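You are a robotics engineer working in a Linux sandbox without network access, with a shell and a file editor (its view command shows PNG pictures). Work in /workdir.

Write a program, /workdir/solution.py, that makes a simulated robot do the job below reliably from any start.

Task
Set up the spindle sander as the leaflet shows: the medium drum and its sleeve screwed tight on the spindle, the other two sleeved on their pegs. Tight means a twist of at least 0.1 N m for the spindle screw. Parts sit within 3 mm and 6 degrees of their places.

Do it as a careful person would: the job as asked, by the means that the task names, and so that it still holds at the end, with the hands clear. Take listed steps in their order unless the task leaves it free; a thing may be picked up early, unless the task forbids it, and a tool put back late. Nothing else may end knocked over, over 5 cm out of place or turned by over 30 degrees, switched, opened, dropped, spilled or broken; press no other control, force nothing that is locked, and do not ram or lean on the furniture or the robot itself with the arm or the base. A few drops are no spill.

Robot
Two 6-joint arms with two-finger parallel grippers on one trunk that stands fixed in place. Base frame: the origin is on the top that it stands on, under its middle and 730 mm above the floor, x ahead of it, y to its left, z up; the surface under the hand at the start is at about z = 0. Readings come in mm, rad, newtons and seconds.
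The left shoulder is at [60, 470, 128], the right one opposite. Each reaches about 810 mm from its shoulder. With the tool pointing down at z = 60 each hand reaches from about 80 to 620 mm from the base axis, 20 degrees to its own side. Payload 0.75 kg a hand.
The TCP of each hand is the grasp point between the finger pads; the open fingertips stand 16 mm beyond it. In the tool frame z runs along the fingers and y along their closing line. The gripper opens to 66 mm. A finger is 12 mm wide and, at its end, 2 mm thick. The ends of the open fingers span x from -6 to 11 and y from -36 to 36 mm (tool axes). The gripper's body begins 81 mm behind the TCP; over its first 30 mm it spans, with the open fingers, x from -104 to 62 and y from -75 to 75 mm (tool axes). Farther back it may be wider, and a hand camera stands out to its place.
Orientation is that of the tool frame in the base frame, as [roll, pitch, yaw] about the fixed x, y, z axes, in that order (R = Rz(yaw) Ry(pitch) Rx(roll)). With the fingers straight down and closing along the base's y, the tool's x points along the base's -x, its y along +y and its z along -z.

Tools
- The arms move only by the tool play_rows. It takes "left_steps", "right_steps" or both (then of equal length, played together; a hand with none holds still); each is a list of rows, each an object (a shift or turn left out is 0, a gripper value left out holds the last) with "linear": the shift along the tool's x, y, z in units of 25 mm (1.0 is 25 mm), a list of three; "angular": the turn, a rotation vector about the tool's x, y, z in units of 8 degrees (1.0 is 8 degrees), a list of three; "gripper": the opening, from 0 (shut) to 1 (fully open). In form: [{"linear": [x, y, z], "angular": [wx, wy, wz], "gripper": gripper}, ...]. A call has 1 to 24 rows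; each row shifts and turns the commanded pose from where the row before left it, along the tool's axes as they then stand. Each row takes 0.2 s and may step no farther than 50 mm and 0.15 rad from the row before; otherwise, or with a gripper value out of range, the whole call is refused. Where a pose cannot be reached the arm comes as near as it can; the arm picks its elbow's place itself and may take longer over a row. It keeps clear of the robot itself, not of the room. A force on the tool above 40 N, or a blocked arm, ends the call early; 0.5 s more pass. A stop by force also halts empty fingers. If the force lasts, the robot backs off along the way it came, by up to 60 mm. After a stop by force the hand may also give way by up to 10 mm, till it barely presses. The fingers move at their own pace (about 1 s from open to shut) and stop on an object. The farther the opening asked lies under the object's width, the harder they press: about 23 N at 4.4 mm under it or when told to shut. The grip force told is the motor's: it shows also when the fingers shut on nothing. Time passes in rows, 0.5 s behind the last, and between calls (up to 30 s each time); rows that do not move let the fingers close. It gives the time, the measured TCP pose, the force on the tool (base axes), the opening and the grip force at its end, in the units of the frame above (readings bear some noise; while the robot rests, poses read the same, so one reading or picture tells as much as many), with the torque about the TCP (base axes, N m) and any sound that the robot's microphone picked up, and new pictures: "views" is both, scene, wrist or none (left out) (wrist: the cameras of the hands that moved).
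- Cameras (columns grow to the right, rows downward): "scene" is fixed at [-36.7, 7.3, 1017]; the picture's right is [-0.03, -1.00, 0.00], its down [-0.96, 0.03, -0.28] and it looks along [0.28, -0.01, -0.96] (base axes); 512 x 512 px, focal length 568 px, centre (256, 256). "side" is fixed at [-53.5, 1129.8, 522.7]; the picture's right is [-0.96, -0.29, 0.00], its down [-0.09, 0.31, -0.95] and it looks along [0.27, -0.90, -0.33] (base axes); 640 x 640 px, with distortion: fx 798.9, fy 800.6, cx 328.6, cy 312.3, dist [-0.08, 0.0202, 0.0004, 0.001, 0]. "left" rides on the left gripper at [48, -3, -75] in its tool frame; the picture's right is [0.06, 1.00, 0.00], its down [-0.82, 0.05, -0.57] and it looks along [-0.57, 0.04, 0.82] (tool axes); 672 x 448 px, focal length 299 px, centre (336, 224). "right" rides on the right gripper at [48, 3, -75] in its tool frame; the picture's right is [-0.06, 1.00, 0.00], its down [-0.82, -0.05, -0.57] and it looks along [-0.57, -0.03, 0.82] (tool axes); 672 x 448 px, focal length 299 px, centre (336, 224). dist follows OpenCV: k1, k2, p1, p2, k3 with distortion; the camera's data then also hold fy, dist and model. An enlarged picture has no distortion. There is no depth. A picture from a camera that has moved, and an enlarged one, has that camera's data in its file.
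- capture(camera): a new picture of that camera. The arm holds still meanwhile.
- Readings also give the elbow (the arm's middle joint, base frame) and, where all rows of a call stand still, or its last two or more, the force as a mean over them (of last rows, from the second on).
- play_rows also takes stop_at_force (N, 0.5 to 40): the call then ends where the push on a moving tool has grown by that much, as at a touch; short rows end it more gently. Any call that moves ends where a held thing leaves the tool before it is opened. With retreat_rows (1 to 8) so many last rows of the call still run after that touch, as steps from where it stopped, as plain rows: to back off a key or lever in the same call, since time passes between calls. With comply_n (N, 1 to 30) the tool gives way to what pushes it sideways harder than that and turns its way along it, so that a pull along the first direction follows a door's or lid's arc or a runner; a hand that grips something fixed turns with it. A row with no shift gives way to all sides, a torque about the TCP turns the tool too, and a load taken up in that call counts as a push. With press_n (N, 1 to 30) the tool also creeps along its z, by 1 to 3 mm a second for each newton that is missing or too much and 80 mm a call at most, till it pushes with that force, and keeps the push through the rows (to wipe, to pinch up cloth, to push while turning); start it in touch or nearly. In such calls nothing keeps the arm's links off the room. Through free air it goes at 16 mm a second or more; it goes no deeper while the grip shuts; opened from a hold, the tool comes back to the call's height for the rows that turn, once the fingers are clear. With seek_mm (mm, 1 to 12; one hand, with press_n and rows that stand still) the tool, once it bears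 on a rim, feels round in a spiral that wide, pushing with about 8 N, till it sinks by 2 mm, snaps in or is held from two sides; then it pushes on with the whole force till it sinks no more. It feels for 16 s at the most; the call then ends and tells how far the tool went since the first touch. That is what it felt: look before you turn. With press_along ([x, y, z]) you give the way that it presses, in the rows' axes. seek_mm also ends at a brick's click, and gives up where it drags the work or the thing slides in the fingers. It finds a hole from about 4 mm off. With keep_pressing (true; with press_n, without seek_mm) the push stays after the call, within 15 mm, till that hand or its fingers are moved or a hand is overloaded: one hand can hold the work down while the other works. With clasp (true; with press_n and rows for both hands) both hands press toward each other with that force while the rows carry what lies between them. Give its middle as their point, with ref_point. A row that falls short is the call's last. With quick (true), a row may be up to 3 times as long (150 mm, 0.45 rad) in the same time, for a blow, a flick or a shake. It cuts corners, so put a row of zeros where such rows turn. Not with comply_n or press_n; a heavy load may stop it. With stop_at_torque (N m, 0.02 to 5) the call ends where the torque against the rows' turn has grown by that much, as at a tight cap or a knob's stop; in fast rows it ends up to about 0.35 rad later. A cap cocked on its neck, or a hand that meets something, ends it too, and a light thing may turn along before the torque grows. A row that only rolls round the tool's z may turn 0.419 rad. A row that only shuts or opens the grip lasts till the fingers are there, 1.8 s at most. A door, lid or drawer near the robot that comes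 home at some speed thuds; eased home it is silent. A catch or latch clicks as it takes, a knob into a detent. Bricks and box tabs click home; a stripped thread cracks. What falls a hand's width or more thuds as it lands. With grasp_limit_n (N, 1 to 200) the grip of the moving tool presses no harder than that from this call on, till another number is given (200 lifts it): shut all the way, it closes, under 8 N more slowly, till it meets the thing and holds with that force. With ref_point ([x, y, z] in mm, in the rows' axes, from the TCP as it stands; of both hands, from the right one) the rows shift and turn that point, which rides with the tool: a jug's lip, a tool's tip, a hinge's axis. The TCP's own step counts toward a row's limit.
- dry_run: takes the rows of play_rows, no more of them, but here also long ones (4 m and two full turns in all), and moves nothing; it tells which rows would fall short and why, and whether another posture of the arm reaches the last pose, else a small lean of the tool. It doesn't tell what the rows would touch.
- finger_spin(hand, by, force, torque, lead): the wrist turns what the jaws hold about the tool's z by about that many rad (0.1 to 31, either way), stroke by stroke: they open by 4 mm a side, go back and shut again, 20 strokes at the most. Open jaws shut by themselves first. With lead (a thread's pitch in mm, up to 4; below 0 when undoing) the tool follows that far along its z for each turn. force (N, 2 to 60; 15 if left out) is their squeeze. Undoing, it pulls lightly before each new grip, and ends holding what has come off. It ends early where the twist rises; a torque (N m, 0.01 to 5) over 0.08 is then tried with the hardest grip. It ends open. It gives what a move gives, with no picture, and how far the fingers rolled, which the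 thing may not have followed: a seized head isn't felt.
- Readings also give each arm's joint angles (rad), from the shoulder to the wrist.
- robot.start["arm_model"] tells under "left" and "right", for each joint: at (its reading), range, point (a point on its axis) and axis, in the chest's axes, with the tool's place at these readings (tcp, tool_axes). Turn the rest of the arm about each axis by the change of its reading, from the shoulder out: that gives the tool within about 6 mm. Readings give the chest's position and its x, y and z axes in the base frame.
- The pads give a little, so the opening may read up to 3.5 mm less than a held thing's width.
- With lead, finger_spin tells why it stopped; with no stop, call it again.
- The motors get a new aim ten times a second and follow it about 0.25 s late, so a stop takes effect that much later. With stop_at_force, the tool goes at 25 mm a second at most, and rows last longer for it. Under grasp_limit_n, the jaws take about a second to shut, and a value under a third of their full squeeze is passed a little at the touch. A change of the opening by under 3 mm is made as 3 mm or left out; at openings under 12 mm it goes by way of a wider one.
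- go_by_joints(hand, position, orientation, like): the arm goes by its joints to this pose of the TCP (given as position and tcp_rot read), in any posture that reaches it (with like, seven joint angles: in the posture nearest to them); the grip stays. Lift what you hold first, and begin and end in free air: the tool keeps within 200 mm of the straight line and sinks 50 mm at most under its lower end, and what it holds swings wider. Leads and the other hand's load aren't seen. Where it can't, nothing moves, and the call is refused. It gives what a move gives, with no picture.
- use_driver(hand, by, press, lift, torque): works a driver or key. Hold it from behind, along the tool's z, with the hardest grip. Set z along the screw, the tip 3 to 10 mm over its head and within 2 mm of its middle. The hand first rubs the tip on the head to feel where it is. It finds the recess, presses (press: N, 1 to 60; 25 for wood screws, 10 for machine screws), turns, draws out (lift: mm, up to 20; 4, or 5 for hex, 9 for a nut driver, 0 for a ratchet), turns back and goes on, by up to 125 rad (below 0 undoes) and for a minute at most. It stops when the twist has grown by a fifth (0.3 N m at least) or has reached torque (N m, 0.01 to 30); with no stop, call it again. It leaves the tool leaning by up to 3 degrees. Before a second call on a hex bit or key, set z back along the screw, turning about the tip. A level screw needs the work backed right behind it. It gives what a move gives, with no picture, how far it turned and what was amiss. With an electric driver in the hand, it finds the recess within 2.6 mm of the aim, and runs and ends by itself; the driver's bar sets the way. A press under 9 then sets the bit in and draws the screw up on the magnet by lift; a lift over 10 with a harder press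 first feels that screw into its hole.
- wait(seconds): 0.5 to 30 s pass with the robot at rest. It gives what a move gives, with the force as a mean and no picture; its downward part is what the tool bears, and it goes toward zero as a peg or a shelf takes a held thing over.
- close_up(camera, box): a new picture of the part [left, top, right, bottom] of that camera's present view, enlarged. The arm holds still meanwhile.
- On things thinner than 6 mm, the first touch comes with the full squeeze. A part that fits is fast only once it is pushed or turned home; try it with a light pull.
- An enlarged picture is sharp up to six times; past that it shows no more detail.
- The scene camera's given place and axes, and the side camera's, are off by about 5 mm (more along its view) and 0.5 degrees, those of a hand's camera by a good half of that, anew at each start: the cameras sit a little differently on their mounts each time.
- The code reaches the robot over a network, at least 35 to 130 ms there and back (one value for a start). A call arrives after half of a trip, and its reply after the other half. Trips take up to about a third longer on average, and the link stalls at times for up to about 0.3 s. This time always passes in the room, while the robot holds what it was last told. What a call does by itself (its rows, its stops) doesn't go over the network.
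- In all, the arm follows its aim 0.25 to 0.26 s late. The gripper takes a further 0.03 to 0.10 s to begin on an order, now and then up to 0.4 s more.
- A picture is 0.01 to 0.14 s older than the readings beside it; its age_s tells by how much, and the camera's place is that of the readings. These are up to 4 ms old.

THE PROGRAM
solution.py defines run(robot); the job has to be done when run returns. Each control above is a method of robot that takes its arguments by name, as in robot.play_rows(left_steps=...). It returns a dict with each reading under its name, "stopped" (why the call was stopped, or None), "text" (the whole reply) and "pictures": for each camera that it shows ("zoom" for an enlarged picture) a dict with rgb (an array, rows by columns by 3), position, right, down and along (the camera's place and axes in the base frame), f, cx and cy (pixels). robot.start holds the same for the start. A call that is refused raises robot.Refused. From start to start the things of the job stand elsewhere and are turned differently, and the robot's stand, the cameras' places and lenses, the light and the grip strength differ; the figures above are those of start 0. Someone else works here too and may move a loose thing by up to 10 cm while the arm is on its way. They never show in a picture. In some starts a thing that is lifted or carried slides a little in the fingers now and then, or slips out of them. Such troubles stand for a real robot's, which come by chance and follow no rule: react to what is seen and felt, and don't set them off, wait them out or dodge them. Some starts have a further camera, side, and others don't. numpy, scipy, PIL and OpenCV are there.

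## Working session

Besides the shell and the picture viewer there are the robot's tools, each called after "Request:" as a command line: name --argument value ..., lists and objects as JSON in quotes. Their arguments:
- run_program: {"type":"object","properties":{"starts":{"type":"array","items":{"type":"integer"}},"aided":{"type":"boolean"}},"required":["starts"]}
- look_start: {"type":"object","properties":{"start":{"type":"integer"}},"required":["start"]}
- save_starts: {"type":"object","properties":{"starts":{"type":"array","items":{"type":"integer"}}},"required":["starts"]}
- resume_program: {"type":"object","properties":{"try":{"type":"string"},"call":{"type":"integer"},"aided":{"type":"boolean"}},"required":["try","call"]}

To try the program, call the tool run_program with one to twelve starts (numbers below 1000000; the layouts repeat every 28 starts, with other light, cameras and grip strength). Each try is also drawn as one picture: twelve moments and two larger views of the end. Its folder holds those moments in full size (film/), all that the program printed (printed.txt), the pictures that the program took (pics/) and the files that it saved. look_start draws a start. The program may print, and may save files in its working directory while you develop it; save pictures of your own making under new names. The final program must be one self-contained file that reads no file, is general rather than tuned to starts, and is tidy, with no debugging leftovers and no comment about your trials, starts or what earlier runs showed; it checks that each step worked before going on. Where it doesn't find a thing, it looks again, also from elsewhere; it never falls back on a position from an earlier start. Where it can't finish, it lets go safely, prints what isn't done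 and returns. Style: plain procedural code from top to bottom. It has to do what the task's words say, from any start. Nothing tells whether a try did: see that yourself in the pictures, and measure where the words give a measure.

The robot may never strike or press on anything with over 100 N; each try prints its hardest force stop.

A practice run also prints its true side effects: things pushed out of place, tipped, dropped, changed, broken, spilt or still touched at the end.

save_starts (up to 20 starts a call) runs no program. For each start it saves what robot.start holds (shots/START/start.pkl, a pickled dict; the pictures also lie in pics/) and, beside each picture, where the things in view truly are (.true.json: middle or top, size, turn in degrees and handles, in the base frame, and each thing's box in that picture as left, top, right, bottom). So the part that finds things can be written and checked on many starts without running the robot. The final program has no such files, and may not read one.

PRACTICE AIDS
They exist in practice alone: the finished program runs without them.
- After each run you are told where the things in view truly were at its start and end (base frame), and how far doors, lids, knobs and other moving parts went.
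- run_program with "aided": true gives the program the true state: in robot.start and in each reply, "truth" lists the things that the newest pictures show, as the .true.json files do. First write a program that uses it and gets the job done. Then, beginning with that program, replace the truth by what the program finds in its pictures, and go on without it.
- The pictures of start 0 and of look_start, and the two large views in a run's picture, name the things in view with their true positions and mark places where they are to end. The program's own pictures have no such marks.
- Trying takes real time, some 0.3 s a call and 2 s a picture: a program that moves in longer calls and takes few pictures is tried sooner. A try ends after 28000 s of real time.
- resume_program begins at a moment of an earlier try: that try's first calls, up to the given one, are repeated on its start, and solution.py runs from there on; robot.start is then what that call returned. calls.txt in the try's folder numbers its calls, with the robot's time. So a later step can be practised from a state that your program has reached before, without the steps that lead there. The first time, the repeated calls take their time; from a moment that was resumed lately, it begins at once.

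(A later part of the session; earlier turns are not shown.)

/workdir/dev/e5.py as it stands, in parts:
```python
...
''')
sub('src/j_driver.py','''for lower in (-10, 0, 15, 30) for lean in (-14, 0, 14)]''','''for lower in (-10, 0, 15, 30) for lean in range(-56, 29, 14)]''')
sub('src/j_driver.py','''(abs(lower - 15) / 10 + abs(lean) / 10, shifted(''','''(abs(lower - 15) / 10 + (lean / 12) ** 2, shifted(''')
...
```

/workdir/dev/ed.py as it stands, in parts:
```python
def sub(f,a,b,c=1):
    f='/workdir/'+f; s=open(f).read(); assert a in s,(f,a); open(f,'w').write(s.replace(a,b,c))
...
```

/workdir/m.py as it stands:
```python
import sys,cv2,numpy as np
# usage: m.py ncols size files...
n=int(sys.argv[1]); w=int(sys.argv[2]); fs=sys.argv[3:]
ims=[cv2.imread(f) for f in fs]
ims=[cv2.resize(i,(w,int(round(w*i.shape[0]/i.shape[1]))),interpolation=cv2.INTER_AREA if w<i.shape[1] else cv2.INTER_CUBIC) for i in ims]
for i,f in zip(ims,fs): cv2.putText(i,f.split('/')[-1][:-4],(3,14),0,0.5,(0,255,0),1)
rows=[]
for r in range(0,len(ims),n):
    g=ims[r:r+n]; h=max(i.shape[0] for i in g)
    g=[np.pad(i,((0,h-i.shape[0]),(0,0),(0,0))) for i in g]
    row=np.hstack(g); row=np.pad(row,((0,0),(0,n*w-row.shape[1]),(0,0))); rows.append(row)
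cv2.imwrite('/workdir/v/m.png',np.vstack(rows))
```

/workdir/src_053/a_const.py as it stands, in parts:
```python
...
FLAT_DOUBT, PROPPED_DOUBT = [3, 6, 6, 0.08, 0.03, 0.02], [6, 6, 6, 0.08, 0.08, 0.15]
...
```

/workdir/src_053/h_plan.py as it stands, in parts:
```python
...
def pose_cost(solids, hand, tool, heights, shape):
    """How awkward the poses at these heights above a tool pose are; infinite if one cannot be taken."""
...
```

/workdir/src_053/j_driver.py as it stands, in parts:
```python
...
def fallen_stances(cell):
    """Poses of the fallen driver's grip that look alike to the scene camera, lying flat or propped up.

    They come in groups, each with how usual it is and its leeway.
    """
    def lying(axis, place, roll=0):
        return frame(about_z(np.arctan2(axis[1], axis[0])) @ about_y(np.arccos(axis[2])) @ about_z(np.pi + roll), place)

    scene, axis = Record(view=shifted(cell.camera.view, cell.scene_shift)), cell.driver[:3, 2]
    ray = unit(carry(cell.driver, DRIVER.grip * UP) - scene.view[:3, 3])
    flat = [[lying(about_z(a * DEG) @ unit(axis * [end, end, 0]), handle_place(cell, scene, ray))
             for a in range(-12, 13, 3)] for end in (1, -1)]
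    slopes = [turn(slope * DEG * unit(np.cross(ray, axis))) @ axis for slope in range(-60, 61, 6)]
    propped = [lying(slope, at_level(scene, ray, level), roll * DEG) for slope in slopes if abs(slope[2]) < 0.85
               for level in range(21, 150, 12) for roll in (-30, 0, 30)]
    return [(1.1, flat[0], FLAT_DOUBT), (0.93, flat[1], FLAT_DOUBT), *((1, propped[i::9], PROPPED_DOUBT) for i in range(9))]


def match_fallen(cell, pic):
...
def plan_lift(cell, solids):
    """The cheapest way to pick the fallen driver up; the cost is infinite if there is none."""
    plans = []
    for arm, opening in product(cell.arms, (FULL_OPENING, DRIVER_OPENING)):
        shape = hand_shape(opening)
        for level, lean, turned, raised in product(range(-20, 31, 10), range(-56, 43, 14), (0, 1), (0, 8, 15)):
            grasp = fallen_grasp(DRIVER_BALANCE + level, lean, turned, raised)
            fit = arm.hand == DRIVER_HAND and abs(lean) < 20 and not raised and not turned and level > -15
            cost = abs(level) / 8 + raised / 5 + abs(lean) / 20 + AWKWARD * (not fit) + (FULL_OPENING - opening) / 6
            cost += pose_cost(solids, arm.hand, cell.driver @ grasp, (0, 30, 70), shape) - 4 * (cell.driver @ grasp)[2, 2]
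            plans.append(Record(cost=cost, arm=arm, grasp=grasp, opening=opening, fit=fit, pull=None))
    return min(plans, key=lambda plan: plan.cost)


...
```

```bash
cd /workdir && python3 - <<'E'
import sys; sys.path.insert(0,'dev')
from ed import sub
sub('src/j_driver.py', """    return [(1.1, flat[0], FLAT_DOUBT), (0.93, flat[1], FLAT_DOUBT), *((1, propped[i::9], PROPPED_DOUBT) for i in range(9))]
""", """    return [(1.1, flat[0], FLAT_DOUBT), (0.93, flat[1], FLAT_DOUBT),
            *((1, propped[i::9], PROPPED_DOUBT) for i in range(9))]
""")
sub('src/j_driver.py', """            cost += pose_cost(solids, arm.hand, cell.driver @ grasp, (0, 30, 70), shape) - 4 * (cell.driver @ grasp)[2, 2]
""", """            tool = cell.driver @ grasp
            cost += pose_cost(solids, arm.hand, tool, (0, 30, 70), shape) - 4 * tool[2, 2]
""")
E
diff -r src src_053; sed -n 222,412p runs/053_start205/log.txt | cut -c1-170
```

```text
diff -r src/j_driver.py src_053/j_driver.py
167,168c167
<     return [(1.1, flat[0], FLAT_DOUBT), (0.93, flat[1], FLAT_DOUBT),
<             *((1, propped[i::9], PROPPED_DOUBT) for i in range(9))]
---
>     return [(1.1, flat[0], FLAT_DOUBT), (0.93, flat[1], FLAT_DOUBT), *((1, propped[i::9], PROPPED_DOUBT) for i in range(9))]
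210,211c209
<             tool = cell.driver @ grasp
<             cost += pose_cost(solids, arm.hand, tool, (0, 30, 70), shape) - 4 * tool[2, 2]
---
>             cost += pose_cost(solids, arm.hand, cell.driver @ grasp, (0, 30, 70), shape) - 4 * (cell.driver @ grasp)[2, 2]
===== screw 0 456.0
plan screw 16.0 left -50 456.0 
travel right 0.0 0.0 2.3 [23. 27.] 0.0
travel left 0.0 0.0 16.3 [68. 41.] 0.0
  part screw 67 0.71 [510.2  345.55   1.7 ] [ 2.74  1.91 -2.94] [0.64 0.75 0.16] [0.71 0.71]
  shifts {'screw': 5}
  part screw 68 0.76 [509.99 346.22   2.33] [ 2.54  2.58 -2.31] [0.64 0.75 0.16] [0.76 0.76]
  part screw 69 0.8 [510.7  345.73   3.22] [ 0.7  -0.49  0.89] [0.64 0.75 0.16] [0.79 0.8 ]
  pick miss [ 0.54 -0.19  0.41]
   sink -2.5 7.5 [ 1.7 -0.6  7.5]
  at grasp [-2.2  -0.98 -7.47] [ 1.7 -0.6  7.5] 493.9
shun left
===== screw 1 496.4
plan screw 14.5 left -50 496.4 
travel left 0.0 0.0 11.2 [35. 49.] 0.0
  part screw 70 0.75 [508.82 343.57   0.94] [-1.37 -1.98 -0.76] [0.65 0.75 0.16] [0.75 0.71]
  shifts {'screw': 3}
  part screw 71 0.73 [510.02 345.97   2.04] [-0.18  0.42  0.34] [0.65 0.75 0.16] [0.73 0.73]
  part screw 72 0.8 [509.96 345.39   2.79] [-0.06 -0.59  0.75] [0.65 0.75 0.16] [0.8  0.78]
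  pick miss [-0.55 -0.8  -0.23]
   sink -2.5 8.1 [0.8 0.3 6.3]
   sink 0.5 7.1 [ 4.2  0.2 10. ]
  at grasp [-4.17 -1.1  -7.09] [ 4.2  0.2 10. ] 518.1
shun left
===== screw 2 520.5
plan screw 18.7 left 75 520.5 [ -0.    -0.99   0.15 459.78 323.6   14.87]
travel left 0.0 0.0 10.0 [34. 40.] -0.3
  part screw 73 0.67 [511.79 346.93   4.06] [ 1.04  0.05 -0.58] [0.64 0.75 0.16] [0.67 0.66]
  over 74 [0.56 0.07 0.04]
  shifts {'screw': 6}
  part screw 75 0.69 [511.07 346.27   4.07] [2.25 2.7  3.13] [0.63 0.76 0.15] [0.69 0.6 ]
  part screw 76 0.63 [511.27 346.59   4.73] [0.2  0.32 0.66] [0.64 0.76 0.15] [0.63 0.56]
  pick miss [-1.45  0.1   0.36]
  pick miss [ 0.42  0.48 -0.03]
   sink -2.5 8.7 [-0.1 -0.3 12. ]
  at grasp [-1.66 -0.54 -8.74] [-0.1 -0.3 12. ] 550.4
shun left
===== screw 3 552.8
plan screw 13.1 left 60 552.8 [ -0.    -0.99   0.15 459.78 323.6   14.87]
travel left 0.0 0.0 10.2 [36. 37.] 0.0
  part screw 77 0.76 [511.06 346.6    2.5 ] [-0.47  0.1  -2.14] [0.64 0.75 0.15] [0.76 0.76]
  shifts {'screw': 2}
  part screw 78 0.78 [511.06 346.6    2.86] [-0.29 -0.28 -1.78] [0.64 0.75 0.15] [0.78 0.76]
  part screw 79 0.66 [511.56 347.24   3.9 ] [0.5  0.64 1.04] [0.64 0.75 0.16] [0.66 0.57]
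  pick miss [0.52 0.38 0.19]
   sink -2.5 7.7 [ 0.7 -0.1  6.7]
  at grasp [-1.99  0.38 -7.73] [ 0.7 -0.1  6.7] 571.1
shun left
===== screw 4 573.5
plan screw 16.8 left -75 573.5 [  0.     0.99   0.15 459.77 239.86  14.87]
travel left 0.0 0.0 13.3 [36. 42.] -0.3
  part screw 80 0.74 [510.95 346.47   2.86] [-0.1  -0.13  0.35] [0.64 0.75 0.15] [0.72 0.74]
  shifts {'screw': 0}
  part screw 81 0.67 [510.7  345.99   3.37] [-0.36 -0.61  0.86] [0.64 0.75 0.15] [0.67 0.64]
  part screw 82 0.74 [510.19 345.89   1.66] [-0.5  -0.1  -1.71] [0.65 0.74 0.16] [0.74 0.55]
  pick miss [-1.36 -0.27 -2.08]
  pick miss [0.41 2.01 2.99]
  pick miss [ 0.19 -1.31 -1.4 ]
   sink -2.5 11.6 [-2.4  0.4 13.8]
  at grasp [ -1.88   1.76 -11.58] [-2.4  0.4 13.8] 608.6
shun left
===== screw 5 611.0
plan screw 16.5 left 75 611.0 [ -0.    -0.99   0.15 459.78 323.6   14.87]
travel left 0.0 0.0 12.4 [34. 41.] -0.3
  part screw 83 0.81 [510.28 347.39   3.53] [-0.22  0.57 -1.11] [0.64 0.75 0.14] [0.81 0.63]
  shifts {'screw': 1}
  part screw 84 0.79 [510.84 347.1    4.29] [-0.11  0.64  1.43] [0.64 0.75 0.15] [0.74 0.79]
  part screw 85 0.73 [511.17 346.42   3.76] [ 0.33 -0.68 -0.52] [0.64 0.75 0.15] [0.69 0.73]
  pick miss [-0.84 -0.32 -0.85]
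   sink -2.5 9.2 [-1.3 -0.3  8.9]
  at grasp [-0.76 -0.48 -9.16] [-1.3 -0.3  8.9] 638.1
shun left
===== screw 6 640.6
plan screw 16.3 left 90 640.6 [ -0.    -0.99   0.15 459.78 323.6   14.87]
travel left 0.0 0.0 10.7 [36. 46.] 0.0
  part screw 86 0.84 [511.91 346.3    1.91] [ 1.79  1.18 -2.73] [0.64 0.75 0.14] [0.83 0.84]
  shifts {'screw': 3}
  part screw 87 0.76 [511.72 347.25   2.24] [ 1.44 -0.14 -1.29] [0.64 0.75 0.14] [0.61 0.76]
  part screw 88 0.74 [511.36 347.18   2.47] [-0.35 -0.08  0.22] [0.65 0.75 0.14] [0.69 0.74]
  pick miss [-0.56  0.44  1.3 ]
   sink -2.5 12.4 [-4.4 -1.9 16.7]
  at grasp [ -0.83   0.96 -12.36] [-4.4 -1.9 16.7] 660.5
shun left
===== screw 7 662.9
plan screw 16.5 left 45 662.9 [  0.     0.99   0.15 459.77 239.86  14.87]
travel left 0.0 0.0 2.3 [36. 40.] 0.0
  part screw 89 0.8 [510.88 347.63   2.66] [-0.41  0.74 -1.98] [0.64 0.75 0.15] [0.8 0.8]
  shifts {'screw': 2}
  part screw 90 0.75 [510.73 347.38   3.37] [-1.17  1.08  1.46] [0.64 0.76 0.15] [0.75 0.74]
  part screw 91 0.81 [511.08 346.68   3.48] [ 0.35 -0.7   0.11] [0.64 0.76 0.15] [0.81 0.44]
  pick miss [ 0.04 -0.52 -2.03]
   sink -2.5 6.9 [-1.   1.1  7.5]
  at grasp [-1.73 -1.14 -6.95] [-1.   1.1  7.5] 681.3
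shun left
===== screw 8 683.7
plan screw 19.1 left -75 683.7 [  0.     0.99   0.15 459.77 239.86  14.87]
travel left 0.0 0.0 8.8 [35. 43.] -0.3
  part screw 92 0.73 [510.83 346.09   2.49] [-0.05 -1.55 -0.17] [0.64 0.76 0.15] [0.72 0.73]
  shifts {'screw': 2}
  part screw 93 0.69 [510.14 344.94   0.34] [-0.74 -2.7  -2.32] [0.65 0.75 0.16] [0.69 0.44]
  part screw 94 0.73 [509.62 345.08   0.85] [-0.52  0.14  0.51] [0.64 0.75 0.17] [0.73 0.72]
  pick miss [-0.37 -0.27  0.29]
   sink -2.5 11.9 [-0.7 -1.1 15.1]
  at grasp [ -2.32   0.42 -11.88] [-0.7 -1.1 15.1] 709.2
shun left
===== screw 9 711.6
plan screw 19.1 left 0 711.6 [  0.49   0.86   0.15 453.84 301.45  14.87]
travel left 0.0 0.11 2.1 [34. 27.] 0.0
  part screw 95 0.76 [512.1  347.04   0.49] [ 1.01  0.78 -4.15] [0.64 0.75 0.14] [0.76 0.75]
  shifts {'screw': 3}
  part screw 96 0.59 [512.51 347.87  -2.39] [ 1.68  1.78 -4.88] [0.64 0.76 0.15] [0.59 0.5 ]
  part screw 97 0.63 [513.02 347.77  -1.26] [ 0.51 -0.1   1.13] [0.62 0.77 0.15] [0.63 0.61]
  pick miss [-1.09  0.61 -0.2 ]
  pick miss [-0.04 -0.99  2.66]
   sink -2.5 4.4 [ 0.4 -0.1  3.6]
   sink -0.8 4.4 [-1.6 -0.2  9.6]
  at grasp [-0.59 -0.74 -4.37] [-1.6 -0.2  9.6] 736.1
shun left
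===== screw 10 738.5
plan screw 16.7 left -50 738.5 
travel left 0.0 0.0 3.7 [27. 45.] -0.3
  part screw 98 0.74 [509.45 345.62   1.89] [-2.65 -1.42  1.4 ] [0.65 0.75 0.15] [0.68 0.74]
  shifts {'screw': 3}
  part screw 99 0.72 [510.55 345.92   2.83] [-1.55 -1.12  2.34] [0.65 0.75 0.16] [0.71 0.72]
  part screw 100 0.74 [510.4  346.28   3.12] [-0.15  0.36  0.3 ] [0.64 0.75 0.16] [0.74 0.73]
  pick miss [ 0.14 -0.21 -0.13]
   sink -2.5 7.6 [ 1.7 -0.5  6.2]
   sink 0.5 6.4 [ 3.6 -0.7  8.3]
  at grasp [-3.68  0.18 -6.43] [ 3.6 -0.7  8.3] 765.1
shun left
===== screw 11 767.5
plan screw 20.2 left -12 767.5 [  0.49   0.86   0.15 273.85 341.48  14.87]
travel left 0.0 0.0 2.0 [34. 22.] -0.3
  part screw 101 0.78 [510.94 346.38   2.84] [ 0.31  0.79 -1.8 ] [0.64 0.75 0.16] [0.78 0.78]
  shifts {'screw': 2}
  part screw 102 0.72 [511.35 346.47   3.28] [1.9  0.85 1.39] [0.64 0.75 0.15] [0.7  0.72]
  part screw 103 0.74 [511.37 346.17   4.2 ] [ 0.02 -0.3   0.92] [0.64 0.75 0.15] [0.74 0.73]
  pick miss [-0.36  0.21  1.9 ]
   sink -2.5 3.1 [1.  0.5 0.7]
   sink -1.3 1.8 [ 0.8 -0.2  1.6]
   sink -0.3 1.0 [ 0.6 -1.3  1.4]
   sink 0.7 0.1 [-3.1 -0.2  3. ]
  at grasp [ 0.25 -1.15 -0.14] [-3.1 -0.2  3. ] 796.7
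  width -7.8 32.8
put down screw [273.85 341.48  14.87] [0.49 0.86 0.15] 0.7724783301921399
travel left 0.11 0.0 2.1 [23. 38.] 0.0
   sink -2.5 2.8 [-0.1 -1.   0.8]
   sink -1.4 2.1 [0.5 0.1 5.5]
===== screw 12 818.8
plan screw 3.6 left -50 818.8 
travel left 0.0 0.0 22.9 [48. 50.] 0.0
  part screw 104 0.23 [294.31 360.28  17.47] [13.9   8.69  0.83] [0.69 0.71 0.14] [0.24 0.23]
  over 105 [ 0.4  -0.01 -0.02]
  shifts {'screw': 17}
plan screw 4.4 left -50 826.3 
travel left 0.0 0.0 27.9 [50. 66.] 0.0
  part screw 106 0.75 [287.91 356.95  13.47] [-3.61 -3.71 -3.17] [0.95 0.29 0.16] [0.75 0.73]
  shifts {'screw': 6}
  part screw 107 0.75 [288.68 357.57  14.48] [-2.85 -3.09 -2.16] [0.95 0.27 0.16] [0.74 0.75]
  part screw 108 0.75 [289.12 357.4   14.95] [ 0.44 -0.17  0.47] [0.95 0.28 0.16] [0.75 0.75]
  pick miss [1.2  0.24 0.7 ]
  pick miss [-1.04  0.17 -0.14]
  pick miss [-0.21  0.04  0.08]
   sink -2.5 2.0 [-0.4  0.1  0.7]
   sink -1.5 1.5 [ 0.  -0.3  0.6]
   sink -0.5 0.9 [-0.4 -1.2  0.8]
   sink 0.5 0.7 [2.5 0.  5.2]
   sink 1.5 0.7 [ 1.8 -0.3  9.4]
  at grasp [ 0.39  0.46 -0.69] [ 1.8 -0.3  9.4] 856.5
  width -1.4 33.6
  held screw 109 0.82 [0.54 0.6  0.26] [ 1.35 -0.07  0.  ] y 0.1
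travel left 0.0 0.0 3.5 [61. 35.] -0.3
  sander 110 1.0 109 [ 0.12  0.63 -0.85] [-0.06 -0.02  0.17]
  sander 111 1.0 108 [ 0.44 -0.03  0.9 ] [-0.03 -0.08  0.07]
  sander 112 0.99 108 [-0.44  0.14 -0.2 ] [-0.02 -0.   -0.02]
 hover [-0.02  1.01  4.83] [0.04 0.08] [-0.5 -0.6  2.5]
  sander 113 1.0 108 [-0.42  0.27 -0.37] [0.04 0.06 0.03]
 hover [-0.63 -0.17  4.83] [-0.02  0.14] [ 0.  -1.   1.5]
   sink -2.5 1.9 [0.1 0.  1.1]
   sink -1.5 0.3 [ 0.4 -0.4  2. ]
  sander 114 0.99 111 [0.55 0.04 0.39] [ 0.02  0.01 -0.1 ]
 entered [-1.01  0.42 -6.11] [-0.06  0.05] [ 0.4 -0.4  2. ]
   sink -2.5 2.9 [-0.3 -0.3  1.9]
   sink -1.3 2.0 [-0.8  0.5  1.3]
   sink -0.3 0.9 [-1.2 -0.6  2.9]
   sink 0.7 -0.1 [-0.6 -0.8  1.4]
 down -0.1 [ 0.1   0.55 11.01] [-0.21  0.28] [-0.6 -0.8  1.4]
  sander 115 1.0 118 [ 0.16  0.91 -0.62] [0.03 0.02 0.17]
  post screw 116 0.95 [ 0.58 -0.39  5.11] [0.53 0.95 0.95 0.95 0.93] True
dump screw call 429
===== driver 0 [ 439.7  -308.26  196.  ] [0. 0. 1.] 893.0
```

```bash
cd /workdir && cat src/h_plan.py
```

```text
# ---------------------------------------------------------------- choosing a hand and a grasp

def grasp_pose(name, lean):
    """The tool's pose in a part's frame when it holds the part at that lean."""
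    axes = pointing_down(0, lean)
    return frame(axes, THINGS[name].grip * UP - axes @ THINGS[name].pad)


def lean_of(grasp):
    """The lean at which the tool holds a part, from the part's pose in its frame."""
    return np.arctan2(-grasp[0, 2], -grasp[2, 2])


def tip_level(tool, opening=0):
    """The height of the fingertips' lowest corner."""
    return carry(tool, FINGER_TIP + [[x, y * (opening / 2 + 2), 0] for x in (-5, 5) for y in (-1, 1)])[:, 2].min()


def way_out(tool):
    """The steepest direction in which the tool can leave a part that lies between its fingers."""
    return unit(UP - tool[:3, 1] * tool[2, 1])


def way_back(tool):
    """The direction in which the tool backs off a part so that its camera keeps that in view."""
    return -tool[:3, 2] if tool[2, 0] < 0 else way_out(tool)


def foot_level(name, pose):
    """The height of a part's lowest point."""
    part, slant = THINGS[name], np.hypot(*pose[:2, 2])
    rims = [(0, SHANK_RADIUS), (SHANK_LENGTH, part.r)] if name == 'screw' else [(0, part.r), (part.h, part.r)]
    return min(pose[2, 3] + z * pose[2, 2] - radius * slant for z, radius in rims)


def off_the_ground(name, pose, tool):
    """A grasp raised so that the fingertips stay above what the part lies or leans on."""
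    floor = foot_level(name, pose)
    if name == 'washer' and abs(floor - BOARD_TOP - STANDS[name][2]) < 4:
        floor = BOARD_TOP
    if 0.4 < abs(pose[2, 2]) < 0.96 and floor < BOARD_TOP / 2:
        floor += BOARD_TOP
    low = floor + 0.3 - tip_level(tool, opening_for(name) * (abs(tool[2, 1]) > 0.1))
    return shifted(tool, max(low, 0) / way_out(tool)[2] * way_out(tool))


def opening_for(name):
    return 34 if name == 'screw' else min(FULL_OPENING, 2 * THINGS[name].r + 18)


def release_level(name, grasp):
    """The level on the sander at which a part is let go."""
    return max(PARTS[name].seat[2], PARTS[name].stop - tip_level(invert(grasp)))


def pose_cost(solids, hand, tool, heights, shape):
    """How awkward the poses at these heights above a tool pose are; infinite if one cannot be taken."""
    joints = [joints_of(hand, shifted(tool, height * way_out(tool))) for height in heights]
    room = min(joint_room(q) for q in joints)
    if room < 0.02:
        return np.inf
    gaps = np.min([room_to(solids, hand, q, shape) for q in joints], axis=0)
    ends = carry(tool, shape[:FINGER_END_POINTS, :3])
    for back, half, row in zip(solids.back[:SURFACES], solids.half, gaps):
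        if carry(back, ends)[:, 2].min() > half[2] - 6:
            row[:FINGER_END_POINTS] = np.inf
    gaps = gaps.min(1)
    if gaps.min() < -4:
        return np.inf
    crowding = 8 / (np.clip(gaps, 0, 30) + 2) - 0.25 - 2 * np.minimum(gaps, 0)
    failures = sum(other == hand and np.abs(q - joints[0]).max() < 0.25 for other, q in solids.shunned)
    return 0.3 / (min(room, 0.5) + 0.05) + crowding.sum() + 0.1 * abs(joints[0][5]) + 2 * failures ** 2


def shun(cell, arm, tool):
    """Notes a pose at which something went wrong, so that other ways are preferred."""
    log('shun', arm.hand)  #DBG
    cell.shunned.append((arm.hand, joints_of(arm.hand, tool)))


def best_pick(solids, hand, name, pose, lean):
    """The cost, the part's pose and the tool's pose of the best way to take a part at that lean."""
    part, shape = PARTS[name], hand_shape(opening_for(name))
    ends = [pose] if name in ('screw', 'clamp disc') else [pose, pose @ frame(about_y(np.pi), part.h * UP)]
    choices = [(np.inf, None, None)]
    for end in ends:
        for heading in np.arctan2(-end[2, 1], -end[2, 0]) + HEADINGS:
            turned = end @ frame(about_z(heading))
            tool = turned @ grasp_pose(name, lean)
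            if tool[2, 2] < -np.cos(52 * DEG) and abs(tool[2, 1]) < (0.51 if part.h > 30 else 0.13):
                tool = off_the_ground(name, turned, tool)
                cost = pose_cost(solids, hand, tool, (0, 25, 60), shape) + 2 * (1 + tool[2, 2]) + 7.5 * abs(tool[2, 1])
                choices.append((cost + 1.0 * (cost < np.inf and headroom(hand, tool) < 90), turned, tool))
    return min(choices, key=lambda choice: choice[0])


def headroom(hand, tool, way=UP):
    """How far the tool can go one way from a pose, up to 100 mm."""
    return next((h for h in range(100, 0, -10) if joint_room(joints_of(hand, shifted(tool, h * way))) > 0), 0)


def look_pose(solids, hand, tool):
    """The pose backed off from a grasp, from which the camera overlooks the part and what is round it."""
    way, shape = way_back(tool), hand_shape(FULL_OPENING)
    poses = [shifted(tool, rise * way_out(tool) + (100 - rise) * way) for rise in (0, 25, 50)]
    poses += [shifted(tool, height * way_out(tool)) for height in (80, 70)]
    costs = [pose_cost(solids, hand, pose, (0,), shape) + i for i, pose in enumerate(poses)]
    return poses[np.argmin(costs)] if min(costs) < np.inf else shifted(tool, 60 * way_out(tool))


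def best_seat(cell, solids, arm, name, grasp):
    """The cost and the held part's pose of the best heading at which to fit it with the sander in view."""
    part, shape = PARTS[name], hand_shape(2 * PARTS[name].r + 5)
    level = release_level(name, grasp)
    heights = np.linspace(0, max(part.entry + 35 - level, 50), 3)
    pic = Record(**{**vars(arm.camera), 'free': arm.camera.free.copy(), 'held': (name, invert(arm.mount) @ grasp)})
    mask_fingers(pic, arm.mount, 2 * part.r)
    seats = [seat_pose(cell.sander, name, level) @ frame(about_z(heading)) for heading in HEADINGS]
    choices = [(pose_cost(solids, arm.hand, seat @ invert(grasp), heights, shape), seat) for seat in seats]
    best = np.inf, None
    for cost, seat in sorted(choices, key=lambda choice: choice[0]):
        if cost < best[0]:
            views = [seat @ frame(origin=(part.entry + h - level) * UP) @ invert(grasp) @ arm.mount for h in (-5, 20)]
            count = min(len(visible_edges(pic, invert(view) @ cell.sander, lambda eye: sander_edges(eye, cell.fitted)))
                        for view in views)
            DBG.count = count  #DBG
            if count > 34 and cost + (45 / count) ** 4 < best[0]:
                best = cost + (45 / count) ** 4, seat
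    return best


def fitting_leans(name):
    """The leans at which a part may be fitted, each with its cost. At these the camera sees its lower end."""
    if name == 'screw':
        return [(lean * DEG, abs(lean + 50) / 10) for lean in (-62, -58, -54, -50, -46, -42)]
    if PARTS[name].h > 30:
        return [(lean * DEG, abs(lean) / 12) for lean in (-60, -52, -45, -30, 0, 8, 15, 22, 30)]
    return [(lean * DEG, abs(lean) / 7) for lean in (-30, -22, -15, -8, 0, 8, 15, 22, 30)]


def fitting_ways(cell, solids, name):
    """The arms and leans with which a part can be fitted, each with its cost, the cheapest first."""
    ways = [(cost + best_seat(cell, solids, arm, name, invert(grasp_pose(name, lean)))[0], arm, lean)
            for arm in cell.arms for lean, cost in fitting_leans(name)]
    return sorted((way for way in ways if way[0] < np.inf), key=lambda way: way[0])


def plan_pick(solids, ways, name, pose):
    """The cheapest of the ways, with the pick from a pose counted in; the cost is infinite if there is none."""
    best = Record(cost=np.inf)
    for cost, arm, lean in ways:
        if cost + 0.5 < best.cost:
            pick_cost, turned, tool = best_pick(solids, arm.hand, name, pose, lean)
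            if cost + pick_cost < best.cost:
                best = Record(cost=cost + pick_cost, arm=arm, pose=turned, tool=tool, lean=lean, rest=None)
    return best


def rough_picks(cell, solids, pose):
    """For each arm the best way to take the screw by its middle, any way round, only to move it."""
    shape, picks = hand_shape(opening_for('screw')), []
    pose = pose @ frame(about_z(np.arctan2(-pose[2, 1], -pose[2, 0])))
    for arm in cell.arms:
        choices = []
        for heading, lean, aside in product(np.arctan2(pose[1, 2], pose[0, 2]) + HEADINGS, ROUGH_LEANS, (0, -3.5, 3.5)):
            axes = pointing_down(heading, lean)
            pad = np.add(PARTS['screw'].pad, [aside - 1, 0, 0])
            tool = off_the_ground('screw', pose, frame(axes, middle_of('screw', pose) - axes @ pad))
            askew = abs(np.sin(2 * angle_between(axes[:, 1], pose[:3, 2])))
            cost = pose_cost(solids, arm.hand, tool, (0, 25, 60), shape) + 3 * (askew + abs(lean)) + abs(aside) / 5
            choices.append(Record(cost=AWKWARD + cost, arm=arm, pose=pose, tool=tool, lean=lean))
        picks.append(min(choices, key=lambda choice: choice.cost))
    return picks


def free_spots(cell, solids, name):
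    """Places on the board that are clear of everything, spread well apart, the most open first."""
    reach = np.subtract(BOARD_HALF, 40)
    spots = carry(cell.board, [(x, y, 0) for x in np.linspace(-reach[0], reach[0], 13)
                               for y in np.linspace(-reach[1], reach[1], 37)])
    room = np.minimum(distances(solids, spots + 5 * UP)[2:].min(0) - THINGS[name].r, 70)
    chosen = []
    for i in np.argsort(np.linalg.norm(spots - REST_NEAR, axis=1) / 20 - room):
        if room[i] > 18 and all(np.linalg.norm(spots[i] - spot) > 50 for spot in chosen):
            chosen.append(spots[i])
    return chosen


def rests_at(name, spot, lying):
    """The poses in which a part can be set down on a spot, in groups that differ only by a turn about its axis."""
    if not lying:
        return [[resting(name, spot, spot[2], heading) for heading in HEADINGS]]
    tilt = SCREW_TILT if name == 'screw' else np.pi / 2
    return [[resting(name, spot, spot[2], heading, tilt) @ frame(about_z(spin)) for spin in (0, np.pi)]
            for heading in HEADINGS[::2]]


def rest_cost(solids, hand, name, grasp, rest):
    tool = rest @ invert(grasp)
    if tool[2, 2] > 0.01:
        return np.inf
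    shape = hand_shape(opening_for(name), name if name == 'driver' else None, grasp)
    return pose_cost(solids, hand, tool, (0, 25, 50), shape) + 2 * (1 + tool[2, 2])


def rest_choices(cell, solids, name, away_from=None):
    """Groups of poses in which a part could be set down, each with what that costs in itself."""
    spots = [spot for spot in free_spots(cell, solids, name)
             if away_from is None or np.linalg.norm(spot - away_from) > 150]
    standing = [(0, group) for spot in spots[:24] for group in rests_at(name, spot, False)]
    lying = [(3 * (name != 'screw'), group) for spot in spots[:12] for group in rests_at(name, spot, True)]
    return lying if name in ('screw', 'driver') else standing + lying if PARTS[name].h > 30 else standing


def easiest_rest(cell, solids, hand, name, grasp):
    """The pose in which a held part is set down most easily. If none bears it, it is left to tip over."""
    tipping = [set_on(name, pointing_down(heading) @ grasp[:3, :3], spot, spot[2])
               for spot in free_spots(cell, solids, name)[:12] for heading in HEADINGS[::2]]
    choices = [(extra + rest_cost(solids, hand, name, grasp, pose), pose)
               for extra, group in [*rest_choices(cell, solids, name), (3 * AWKWARD, tipping)] for pose in group]
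    return min(choices, key=lambda choice: choice[0])[1]


def plan_move(cell, name, away_from=None):
    """The cheapest way to take a part to its seat or, if that is awkward, to a rest from which it is easier.

    With away_from, the part is only to be cleared from that place.
    """
    solids, pose = solids_of(cell, but=name), cell.parts[name]
    ways = fitting_ways(cell, solids, name)
    best = plan_pick(solids, ways if away_from is None else [], name, pose)
    if best.cost < AWKWARD:
        return best
    most = 135 if name == 'screw' else 90 if PARTS[name].h > 30 else 45
    picks = [plan_pick(solids, [(AWKWARD / 2, arm, lean * DEG)], name, pose)
             for arm in cell.arms for lean in range(-most, most + 1, 15)]
    picks += rough_picks(cell, solids, pose) if name == 'screw' else []
    for extra, group in rest_choices(cell, solids, name, away_from):
        choices = [(extra + pick.cost + rest_cost(solids, pick.arm.hand, name, invert(pick.tool) @ pick.pose, rest),
                    pick, rest) for pick in picks if extra + pick.cost + 2.5 < best.cost for rest in group]
        cost, pick, rest = min(choices, key=lambda choice: choice[0], default=(np.inf, None, None))
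        if cost + 1.5 < best.cost:
            cost += plan_pick(solids, ways, name, rest).cost
            if cost < best.cost:
                best = Record(**{**vars(pick), 'cost': cost, 'rest': rest})
    pick = min(picks, key=lambda pick: pick.cost)
    if best.cost == np.inf and pick.cost < np.inf and ways and away_from is None:
        rest = easiest_rest(cell, solids, pick.arm.hand, name, invert(pick.tool) @ pick.pose)
        best = Record(**{**vars(pick), 'rest': rest})
    return best
```

```bash
cd /workdir && ls runs/053_start205 | head -20; ls runs/053_start205 | grep -E "d0(6[6-9]|7[0-9])|d10[1-3]"; cat runs/053_start205/printed.txt | head; cat src/e_room.py
```

```text
bench4.pkl
calls.txt
clamp_disc.pkl
d001.pkl
d001_sander.jpg
d002.pkl
d002_sander.jpg
d003.pkl
d003_sander.jpg
d004.pkl
d004_sander.jpg
d005.pkl
d005_sander.jpg
d006.pkl
d006_sander.jpg
d007.pkl
d007_sander.jpg
d008.pkl
d008_sander.jpg
d009.pkl
d066.pkl
d066_post.jpg
d067.pkl
d067_part.jpg
d068.pkl
d068_part.jpg
d069.pkl
d069_part.jpg
d070.pkl
d070_part.jpg
d071.pkl
d071_part.jpg
d072.pkl
d072_part.jpg
d073.pkl
d073_part.jpg
d074.pkl
d074_over.jpg
d075.pkl
d075_part.jpg
d076.pkl
d076_part.jpg
d077.pkl
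d077_part.jpg
d078.pkl
d078_part.jpg
d079.pkl
d079_part.jpg
d101.pkl
d101_part.jpg
d102.pkl
d102_part.jpg
d103.pkl
d103_part.jpg
The sander is set up.


# ---------------------------------------------------------------- keeping clear

def box(pose, low, high):
    low, high = np.array(low, float), np.array(high, float)
    return pose @ frame(origin=(low + high) / 2), (high - low) / 2, False


def slab(pose, half, low, high):
    return box(pose, (*np.negative(half), low), (*half, high))


def cylinder(pose, radius, low, high):
    return pose @ frame(origin=(0, 0, (low + high) / 2)), np.array([radius, radius, (high - low) / 2]), True


def seat_pose(sander, name, level=None):
    x, y, z = PARTS[name].seat
    return sander @ frame(origin=(x, y, z if level is None else level))


def sander_gap(board, sander):
    """How far the sander's foot is above the board where that bears it. It may hang tilted over the edge."""
    x, y, _ = carry(invert(board) @ sander, SANDER_WEIGHT)
    support = carry(board, [*np.clip([x, y], np.negative(BOARD_HALF), BOARD_HALF), 0])
    return SANDER_FOOT - carry(invert(sander), support)[2]


def stand_on(board):
    """The driver's pose in its block, with a patch facing the board's right end."""
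    return board @ frame(about_z(-90 * DEG), np.add(TOOL_BLOCK, (BLOCK_TOP - SOCKET_DEPTH) * UP))


def middle_of(name, pose):
    return carry(pose, THINGS[name].h / 2 * UP)


def sander_solids(cell, foot=SANDER_FOOT):
    """The sander from the level foot upward, with the parts that are on it."""
    sander = cell.sander
    return [slab(sander, TABLE_HALF, foot, 0), box(sander, (0, -PLATE_HALF, foot), (PLATE_END, PLATE_HALF, PLATE_TOP)),
            cylinder(sander, SPINDLE_RADIUS, 0, SPINDLE_TOP),
            *(cylinder(sander @ frame(origin=(*peg, 0)), SPINDLE_RADIUS, PLATE_TOP, PEG_TOP)
              for peg in (LARGE_PEG, SMALL_PEG)),
            *(cylinder(seat_pose(sander, name), PARTS[name].r, 0, PARTS[name].h) for name in cell.fitted)]


def fixed_solids(cell):
    """What else stands on the bench. A leaflet that was not seen is taken to stand all along the board."""
    leaflet, half = cell.leaflet, LEAFLET_HALF
    if leaflet is None:
        leaflet, half = cell.board @ frame(origin=(LEAFLET_FOOT, 0, -BOARD_TOP)), BOARD_HALF[1]
    driver = [] if cell.driver is None else [slab(cell.driver, DRIVER_HALF, NOSE_LOW, DRIVER.h + 2),
                                             cylinder(cell.driver, 2 * SHAFT_RADIUS, 0, NOSE_LOW)]
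    return [slab(cell.stand, BLOCK_HALF[::-1], SOCKET_DEPTH - BLOCK_TOP, SOCKET_DEPTH), *driver,
            box(leaflet @ frame(about_y(LEAFLET_LEAN)), (0, -half, 0), (60, half, LEAFLET_HEIGHT)),
            cylinder(np.eye(4), POLE_RADIUS, 0, POLE_TOP), cylinder(np.eye(4), POLE_RADIUS + 20, 0, FOOT_TOP),
            *(cylinder(frame(origin=SHOULDER[hand] * [1, 1, 0]), radius, 0, top) for hand in HANDS
              for radius, top in ((FOOT_RADIUS, FOOT_TOP), (TURRET_RADIUS, TURRET_TOP)))]


def solids_of(cell, arm=None, but=None):
    """Everything that an arm has to keep clear of, as boxes and cylinders, apart from the named part."""
    middle = frame(origin=cell.board[:3, 3])
    found = [slab(np.eye(4), (1500, 1500), -50, 0), slab(cell.board, BOARD_HALF, -50, 0),
             *sander_solids(cell, SANDER_FOOT - 50), *fixed_solids(cell),
             box(middle, (-900, -1500, -50), (900, RIGHT_WALL, 1500)),
             box(middle, (BACK_WALL, -900, -50), (900, 900, 1500))]
    found += [cylinder(cell.board @ frame(origin=(x, y, 0)), STAND_RADIUS, 0, top) for x, y, top in STANDS.values()]
    found += [cylinder(pose, PARTS[name].r + 3, 0, PARTS[name].h) for name, pose in cell.parts.items() if name != but]
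    found += [cylinder(tool_now(other), 120, -350, 20) for other in cell.arms if arm and other is not arm]
    return Record(back=np.array([invert(pose) for pose, _, _ in found]), half=np.array([s[1] for s in found]),
                  round=np.array([s[2] for s in found]), shunned=cell.shunned)


def distances(solids, points):
    """The distance of each point from each solid, below zero inside it."""
    local = np.abs(np.asarray(points) @ solids.back[:, :3, :3].transpose(0, 2, 1) + solids.back[:, None, :3, 3])
    local[solids.round, :, 0] = np.linalg.norm(local[solids.round, :, :2], axis=2)
    local[solids.round, :, 1] = 0
    beyond = local - solids.half[:, None]
    return np.linalg.norm(np.maximum(beyond, 0), axis=2) + np.minimum(beyond.max(2), 0)


def hand_shape(opening, held=None, grasp=None):
    """Points of the hand and of what it holds, in tool axes, each with the room that it needs."""
    points = [(x, side * (opening / 2 + y), FINGER_TIP[2] - back, min(back / 6, 6))
              for back, low, high, inner, outer in FINGER_SECTIONS
              for side in (-1, 1) for x in (low, high) for y in (inner, outer)]
    for low, high, counts in HAND_BLOCKS:
        grid = np.meshgrid(*[np.linspace(*span) for span in zip(low, high, counts)], [8])
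        points += list(np.stack(grid, -1).reshape(-1, 4))
    if held:
        part = THINGS[held]
        levels = np.linspace(0, part.h, 5 if held == 'driver' else 3)
        rims = np.vstack([circle_edges([0, 0, z], part.r, 10)[:, :3] for z in levels])
        points += list(np.c_[carry(grasp, rims), np.zeros(len(rims))])
    return np.array(points)


def room_to(solids, hand, q, shape):
    """The room left between each solid and each point of an arm that stands at these true joint angles."""
    tool = tool_of(hand, q)
    links = np.linspace(carry(tool, [0, 0, -HAND_LENGTH]), elbow_of(hand, q), 6)
    return distances(solids, np.vstack([carry(tool, shape[:, :3]), links])) - np.r_[shape[:, 3], [LINK_RADIUS] * 6]


def clearance(solids, hand, q, shape):
    return room_to(solids, hand, q, shape).min()


def detours(hand, q):
    """Joint angles above a pose: its own, with the tool lifted, and with the arm swung up about its shoulder."""
    lifted = [joints_of(hand, shifted(tool_of(hand, q), height * UP)) for height in (50, 110, 180)]
    swung = [q + [0, -angle, 0, 0, angle * np.cos(q[3]), 0] for angle in (0.11, 0.22, 0.33, 0.44)]
    others = np.clip(lifted + swung, np.minimum(q, JOINT_LOW), np.maximum(q, JOINT_HIGH))
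    return [q] + [p for p in others if np.abs(p - q).max() < 1 and wrist_reach(p) > 110]


def least_spare(solids, hand, path, shape, ends, limit):
    """By how much a path keeps clear beyond what its ends allow. The count stops once it is under the limit."""
    least = np.inf
    for q in path:
        needed = min(25, *(room - 2 + 0.1 * np.linalg.norm((q - end) * JOINT_SWEEP) for end, room in ends))
        least = min(least, clearance(solids, hand, q, shape) - needed)
        if least < limit:
            break
    return least


def free_way(solids, hand, first, last, shape):
    """The corners of the shortest way between two joint poses that keeps well clear, or else of the clearest."""
    ends = [(q, clearance(solids, hand, q, shape)) for q in (first, last)]
    ways = [np.array([first, a, (a + b) / 2 + [aside, 0, 0, 0, 0, 0], b, last])
            for a in detours(hand, first) for b in detours(hand, last) for aside in (0, -0.3, 0.3)]
    best, chosen = -np.inf, None
    for way in sorted(ways, key=lambda way: np.linalg.norm(np.diff(way, axis=0) * JOINT_SWEEP, axis=1).sum()):
        spare = least_spare(solids, hand, joint_path(way, 25), shape, ends, best)
        if spare > best:
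            best, chosen = spare, way
        if spare >= 0:
            break
    log('travel', hand, round(np.abs(chosen[1] - first).max(), 2), round(np.abs(chosen[3] - last).max(), 2), round(best, 1), np.round([e[1] for e in ends]), np.round(chosen[2] - (chosen[1] + chosen[3]) / 2, 1)[0])  #DBG
    return chosen


def travel(cell, arm, goal, opening=None):
    """Takes the tool through free air to a pose. Returns whether it got there."""
    if arm.adrift:
        settle(arm, arm.q)
    shape = hand_shape(max(arm.width, opening or 0), arm.held, arm.grasp)
    way = free_way(solids_of(cell, arm, arm.held), arm.hand, arm.aim - arm.trim + arm.offsets,
                   joints_of(arm.hand, goal), shape)
    if not follow(arm, joint_path(way, 25 if arm.held else 38), opening):
        return False
    if np.abs(arm.aim - arm.q).max() > 0.09:
        log('ADRIFT', (arm.aim - arm.q) / DEG)  #DBG
        settle(arm, arm.aim)
    return True


def park(cell, arm):
    goal = frame(pointing_down(0), SHOULDER[arm.hand] + PARKED)
    if np.linalg.norm(tool_now(arm)[:3, 3] - goal[:3, 3]) > 30:
        travel(cell, arm, goal, None if arm.held else FULL_OPENING)
```

```bash
cd /workdir && python3 m.py 3 450 runs/053_start205/d067_part.jpg runs/053_start205/d069_part.jpg runs/053_start205/d074_over.jpg runs/053_start205/d076_part.jpg runs/053_start205/d097_part.jpg runs/053_start205/d103_part.jpg; sed -n 1,42p runs/053_start205/log.txt | cut -c1-400 | grep -v "  sander\|travel"; ls runs/053_start205/pics | head -5;  ls runs/053_start205/film
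```

```text
sander [0.92 0.92 0.6 ]
sander at [294.64  76.42  82.  ] [0.33 0.14]
board 0.92
leaflet 1.0
survey 4.7 medium sleeve [421.  45.  46. 100.] large drum [440. -81.  47. 100.] small sleeve [ 259. -214.   46.  100.] medium drum [317. 378.  47. 100.] washer [369. 220.  22. 100.] large sleeve [ 462. -176.   46.  100.] clamp disc [ 341. -159.   17.  100.] small drum [139. -49.  13.  -0.] throat ring [364. 304.  26. 100.] screw [502. 343.   5.  15.]
  wide 0 0.97
  wide 0 0.97
  wide 0 0.95
  wide 0 0.93
  wide 0 1.0
  calib [ 0.    0.    0.    0.    0.    0.    0.    0.    0.    0.54 -0.21  0.14 -3.17  0.47  0.58 -0.09  0.29  0.01] [300.45  75.93  81.5 ] [-0.13  0.01] worst [0.48 1.29 1.19 0.35 0.53]
  wide 0 1.0
  wide 0 0.98
  wide 0 1.0
  wide 0 0.99
  wide 0 0.98
  calib [-0.14 -0.11  0.13  1.23 -1.11  1.63  0.19  0.05 -0.01  0.69  0.01  0.   -3.22  0.46  0.69 -0.1   0.29  0.  ] [299.8   76.87  80.29] [-0.15  0.14] worst [0.62 1.41 1.09 0.47 0.59 0.9  1.36 0.71 0.5  0.73]
dump ready call 43
000_left.json
000_left.png
000_right.json
000_right.png
000_scene.json
00_0s.png
01_61s.png
02_117s.png
03_151s.png
04_221s.png
05_310s.png
06_441s.png
07_622s.png
08_872s.png
09_1019s.png
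10_1206s.png
11_1347s.png
```

View /workdir/v/m.png

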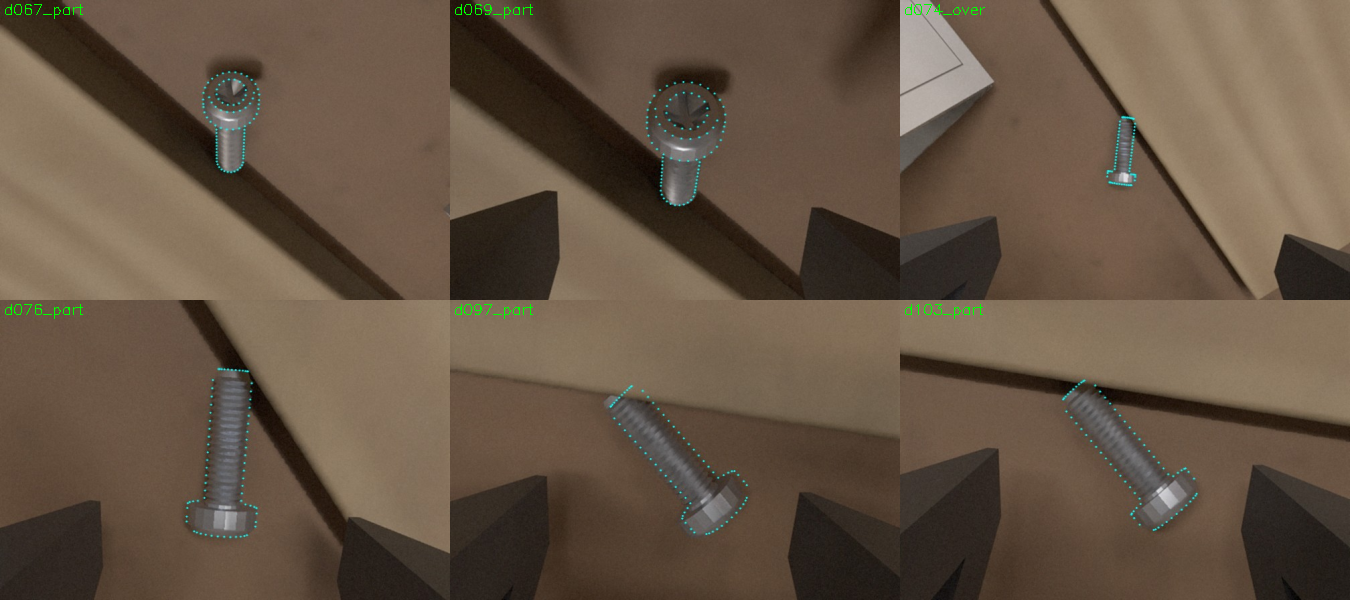

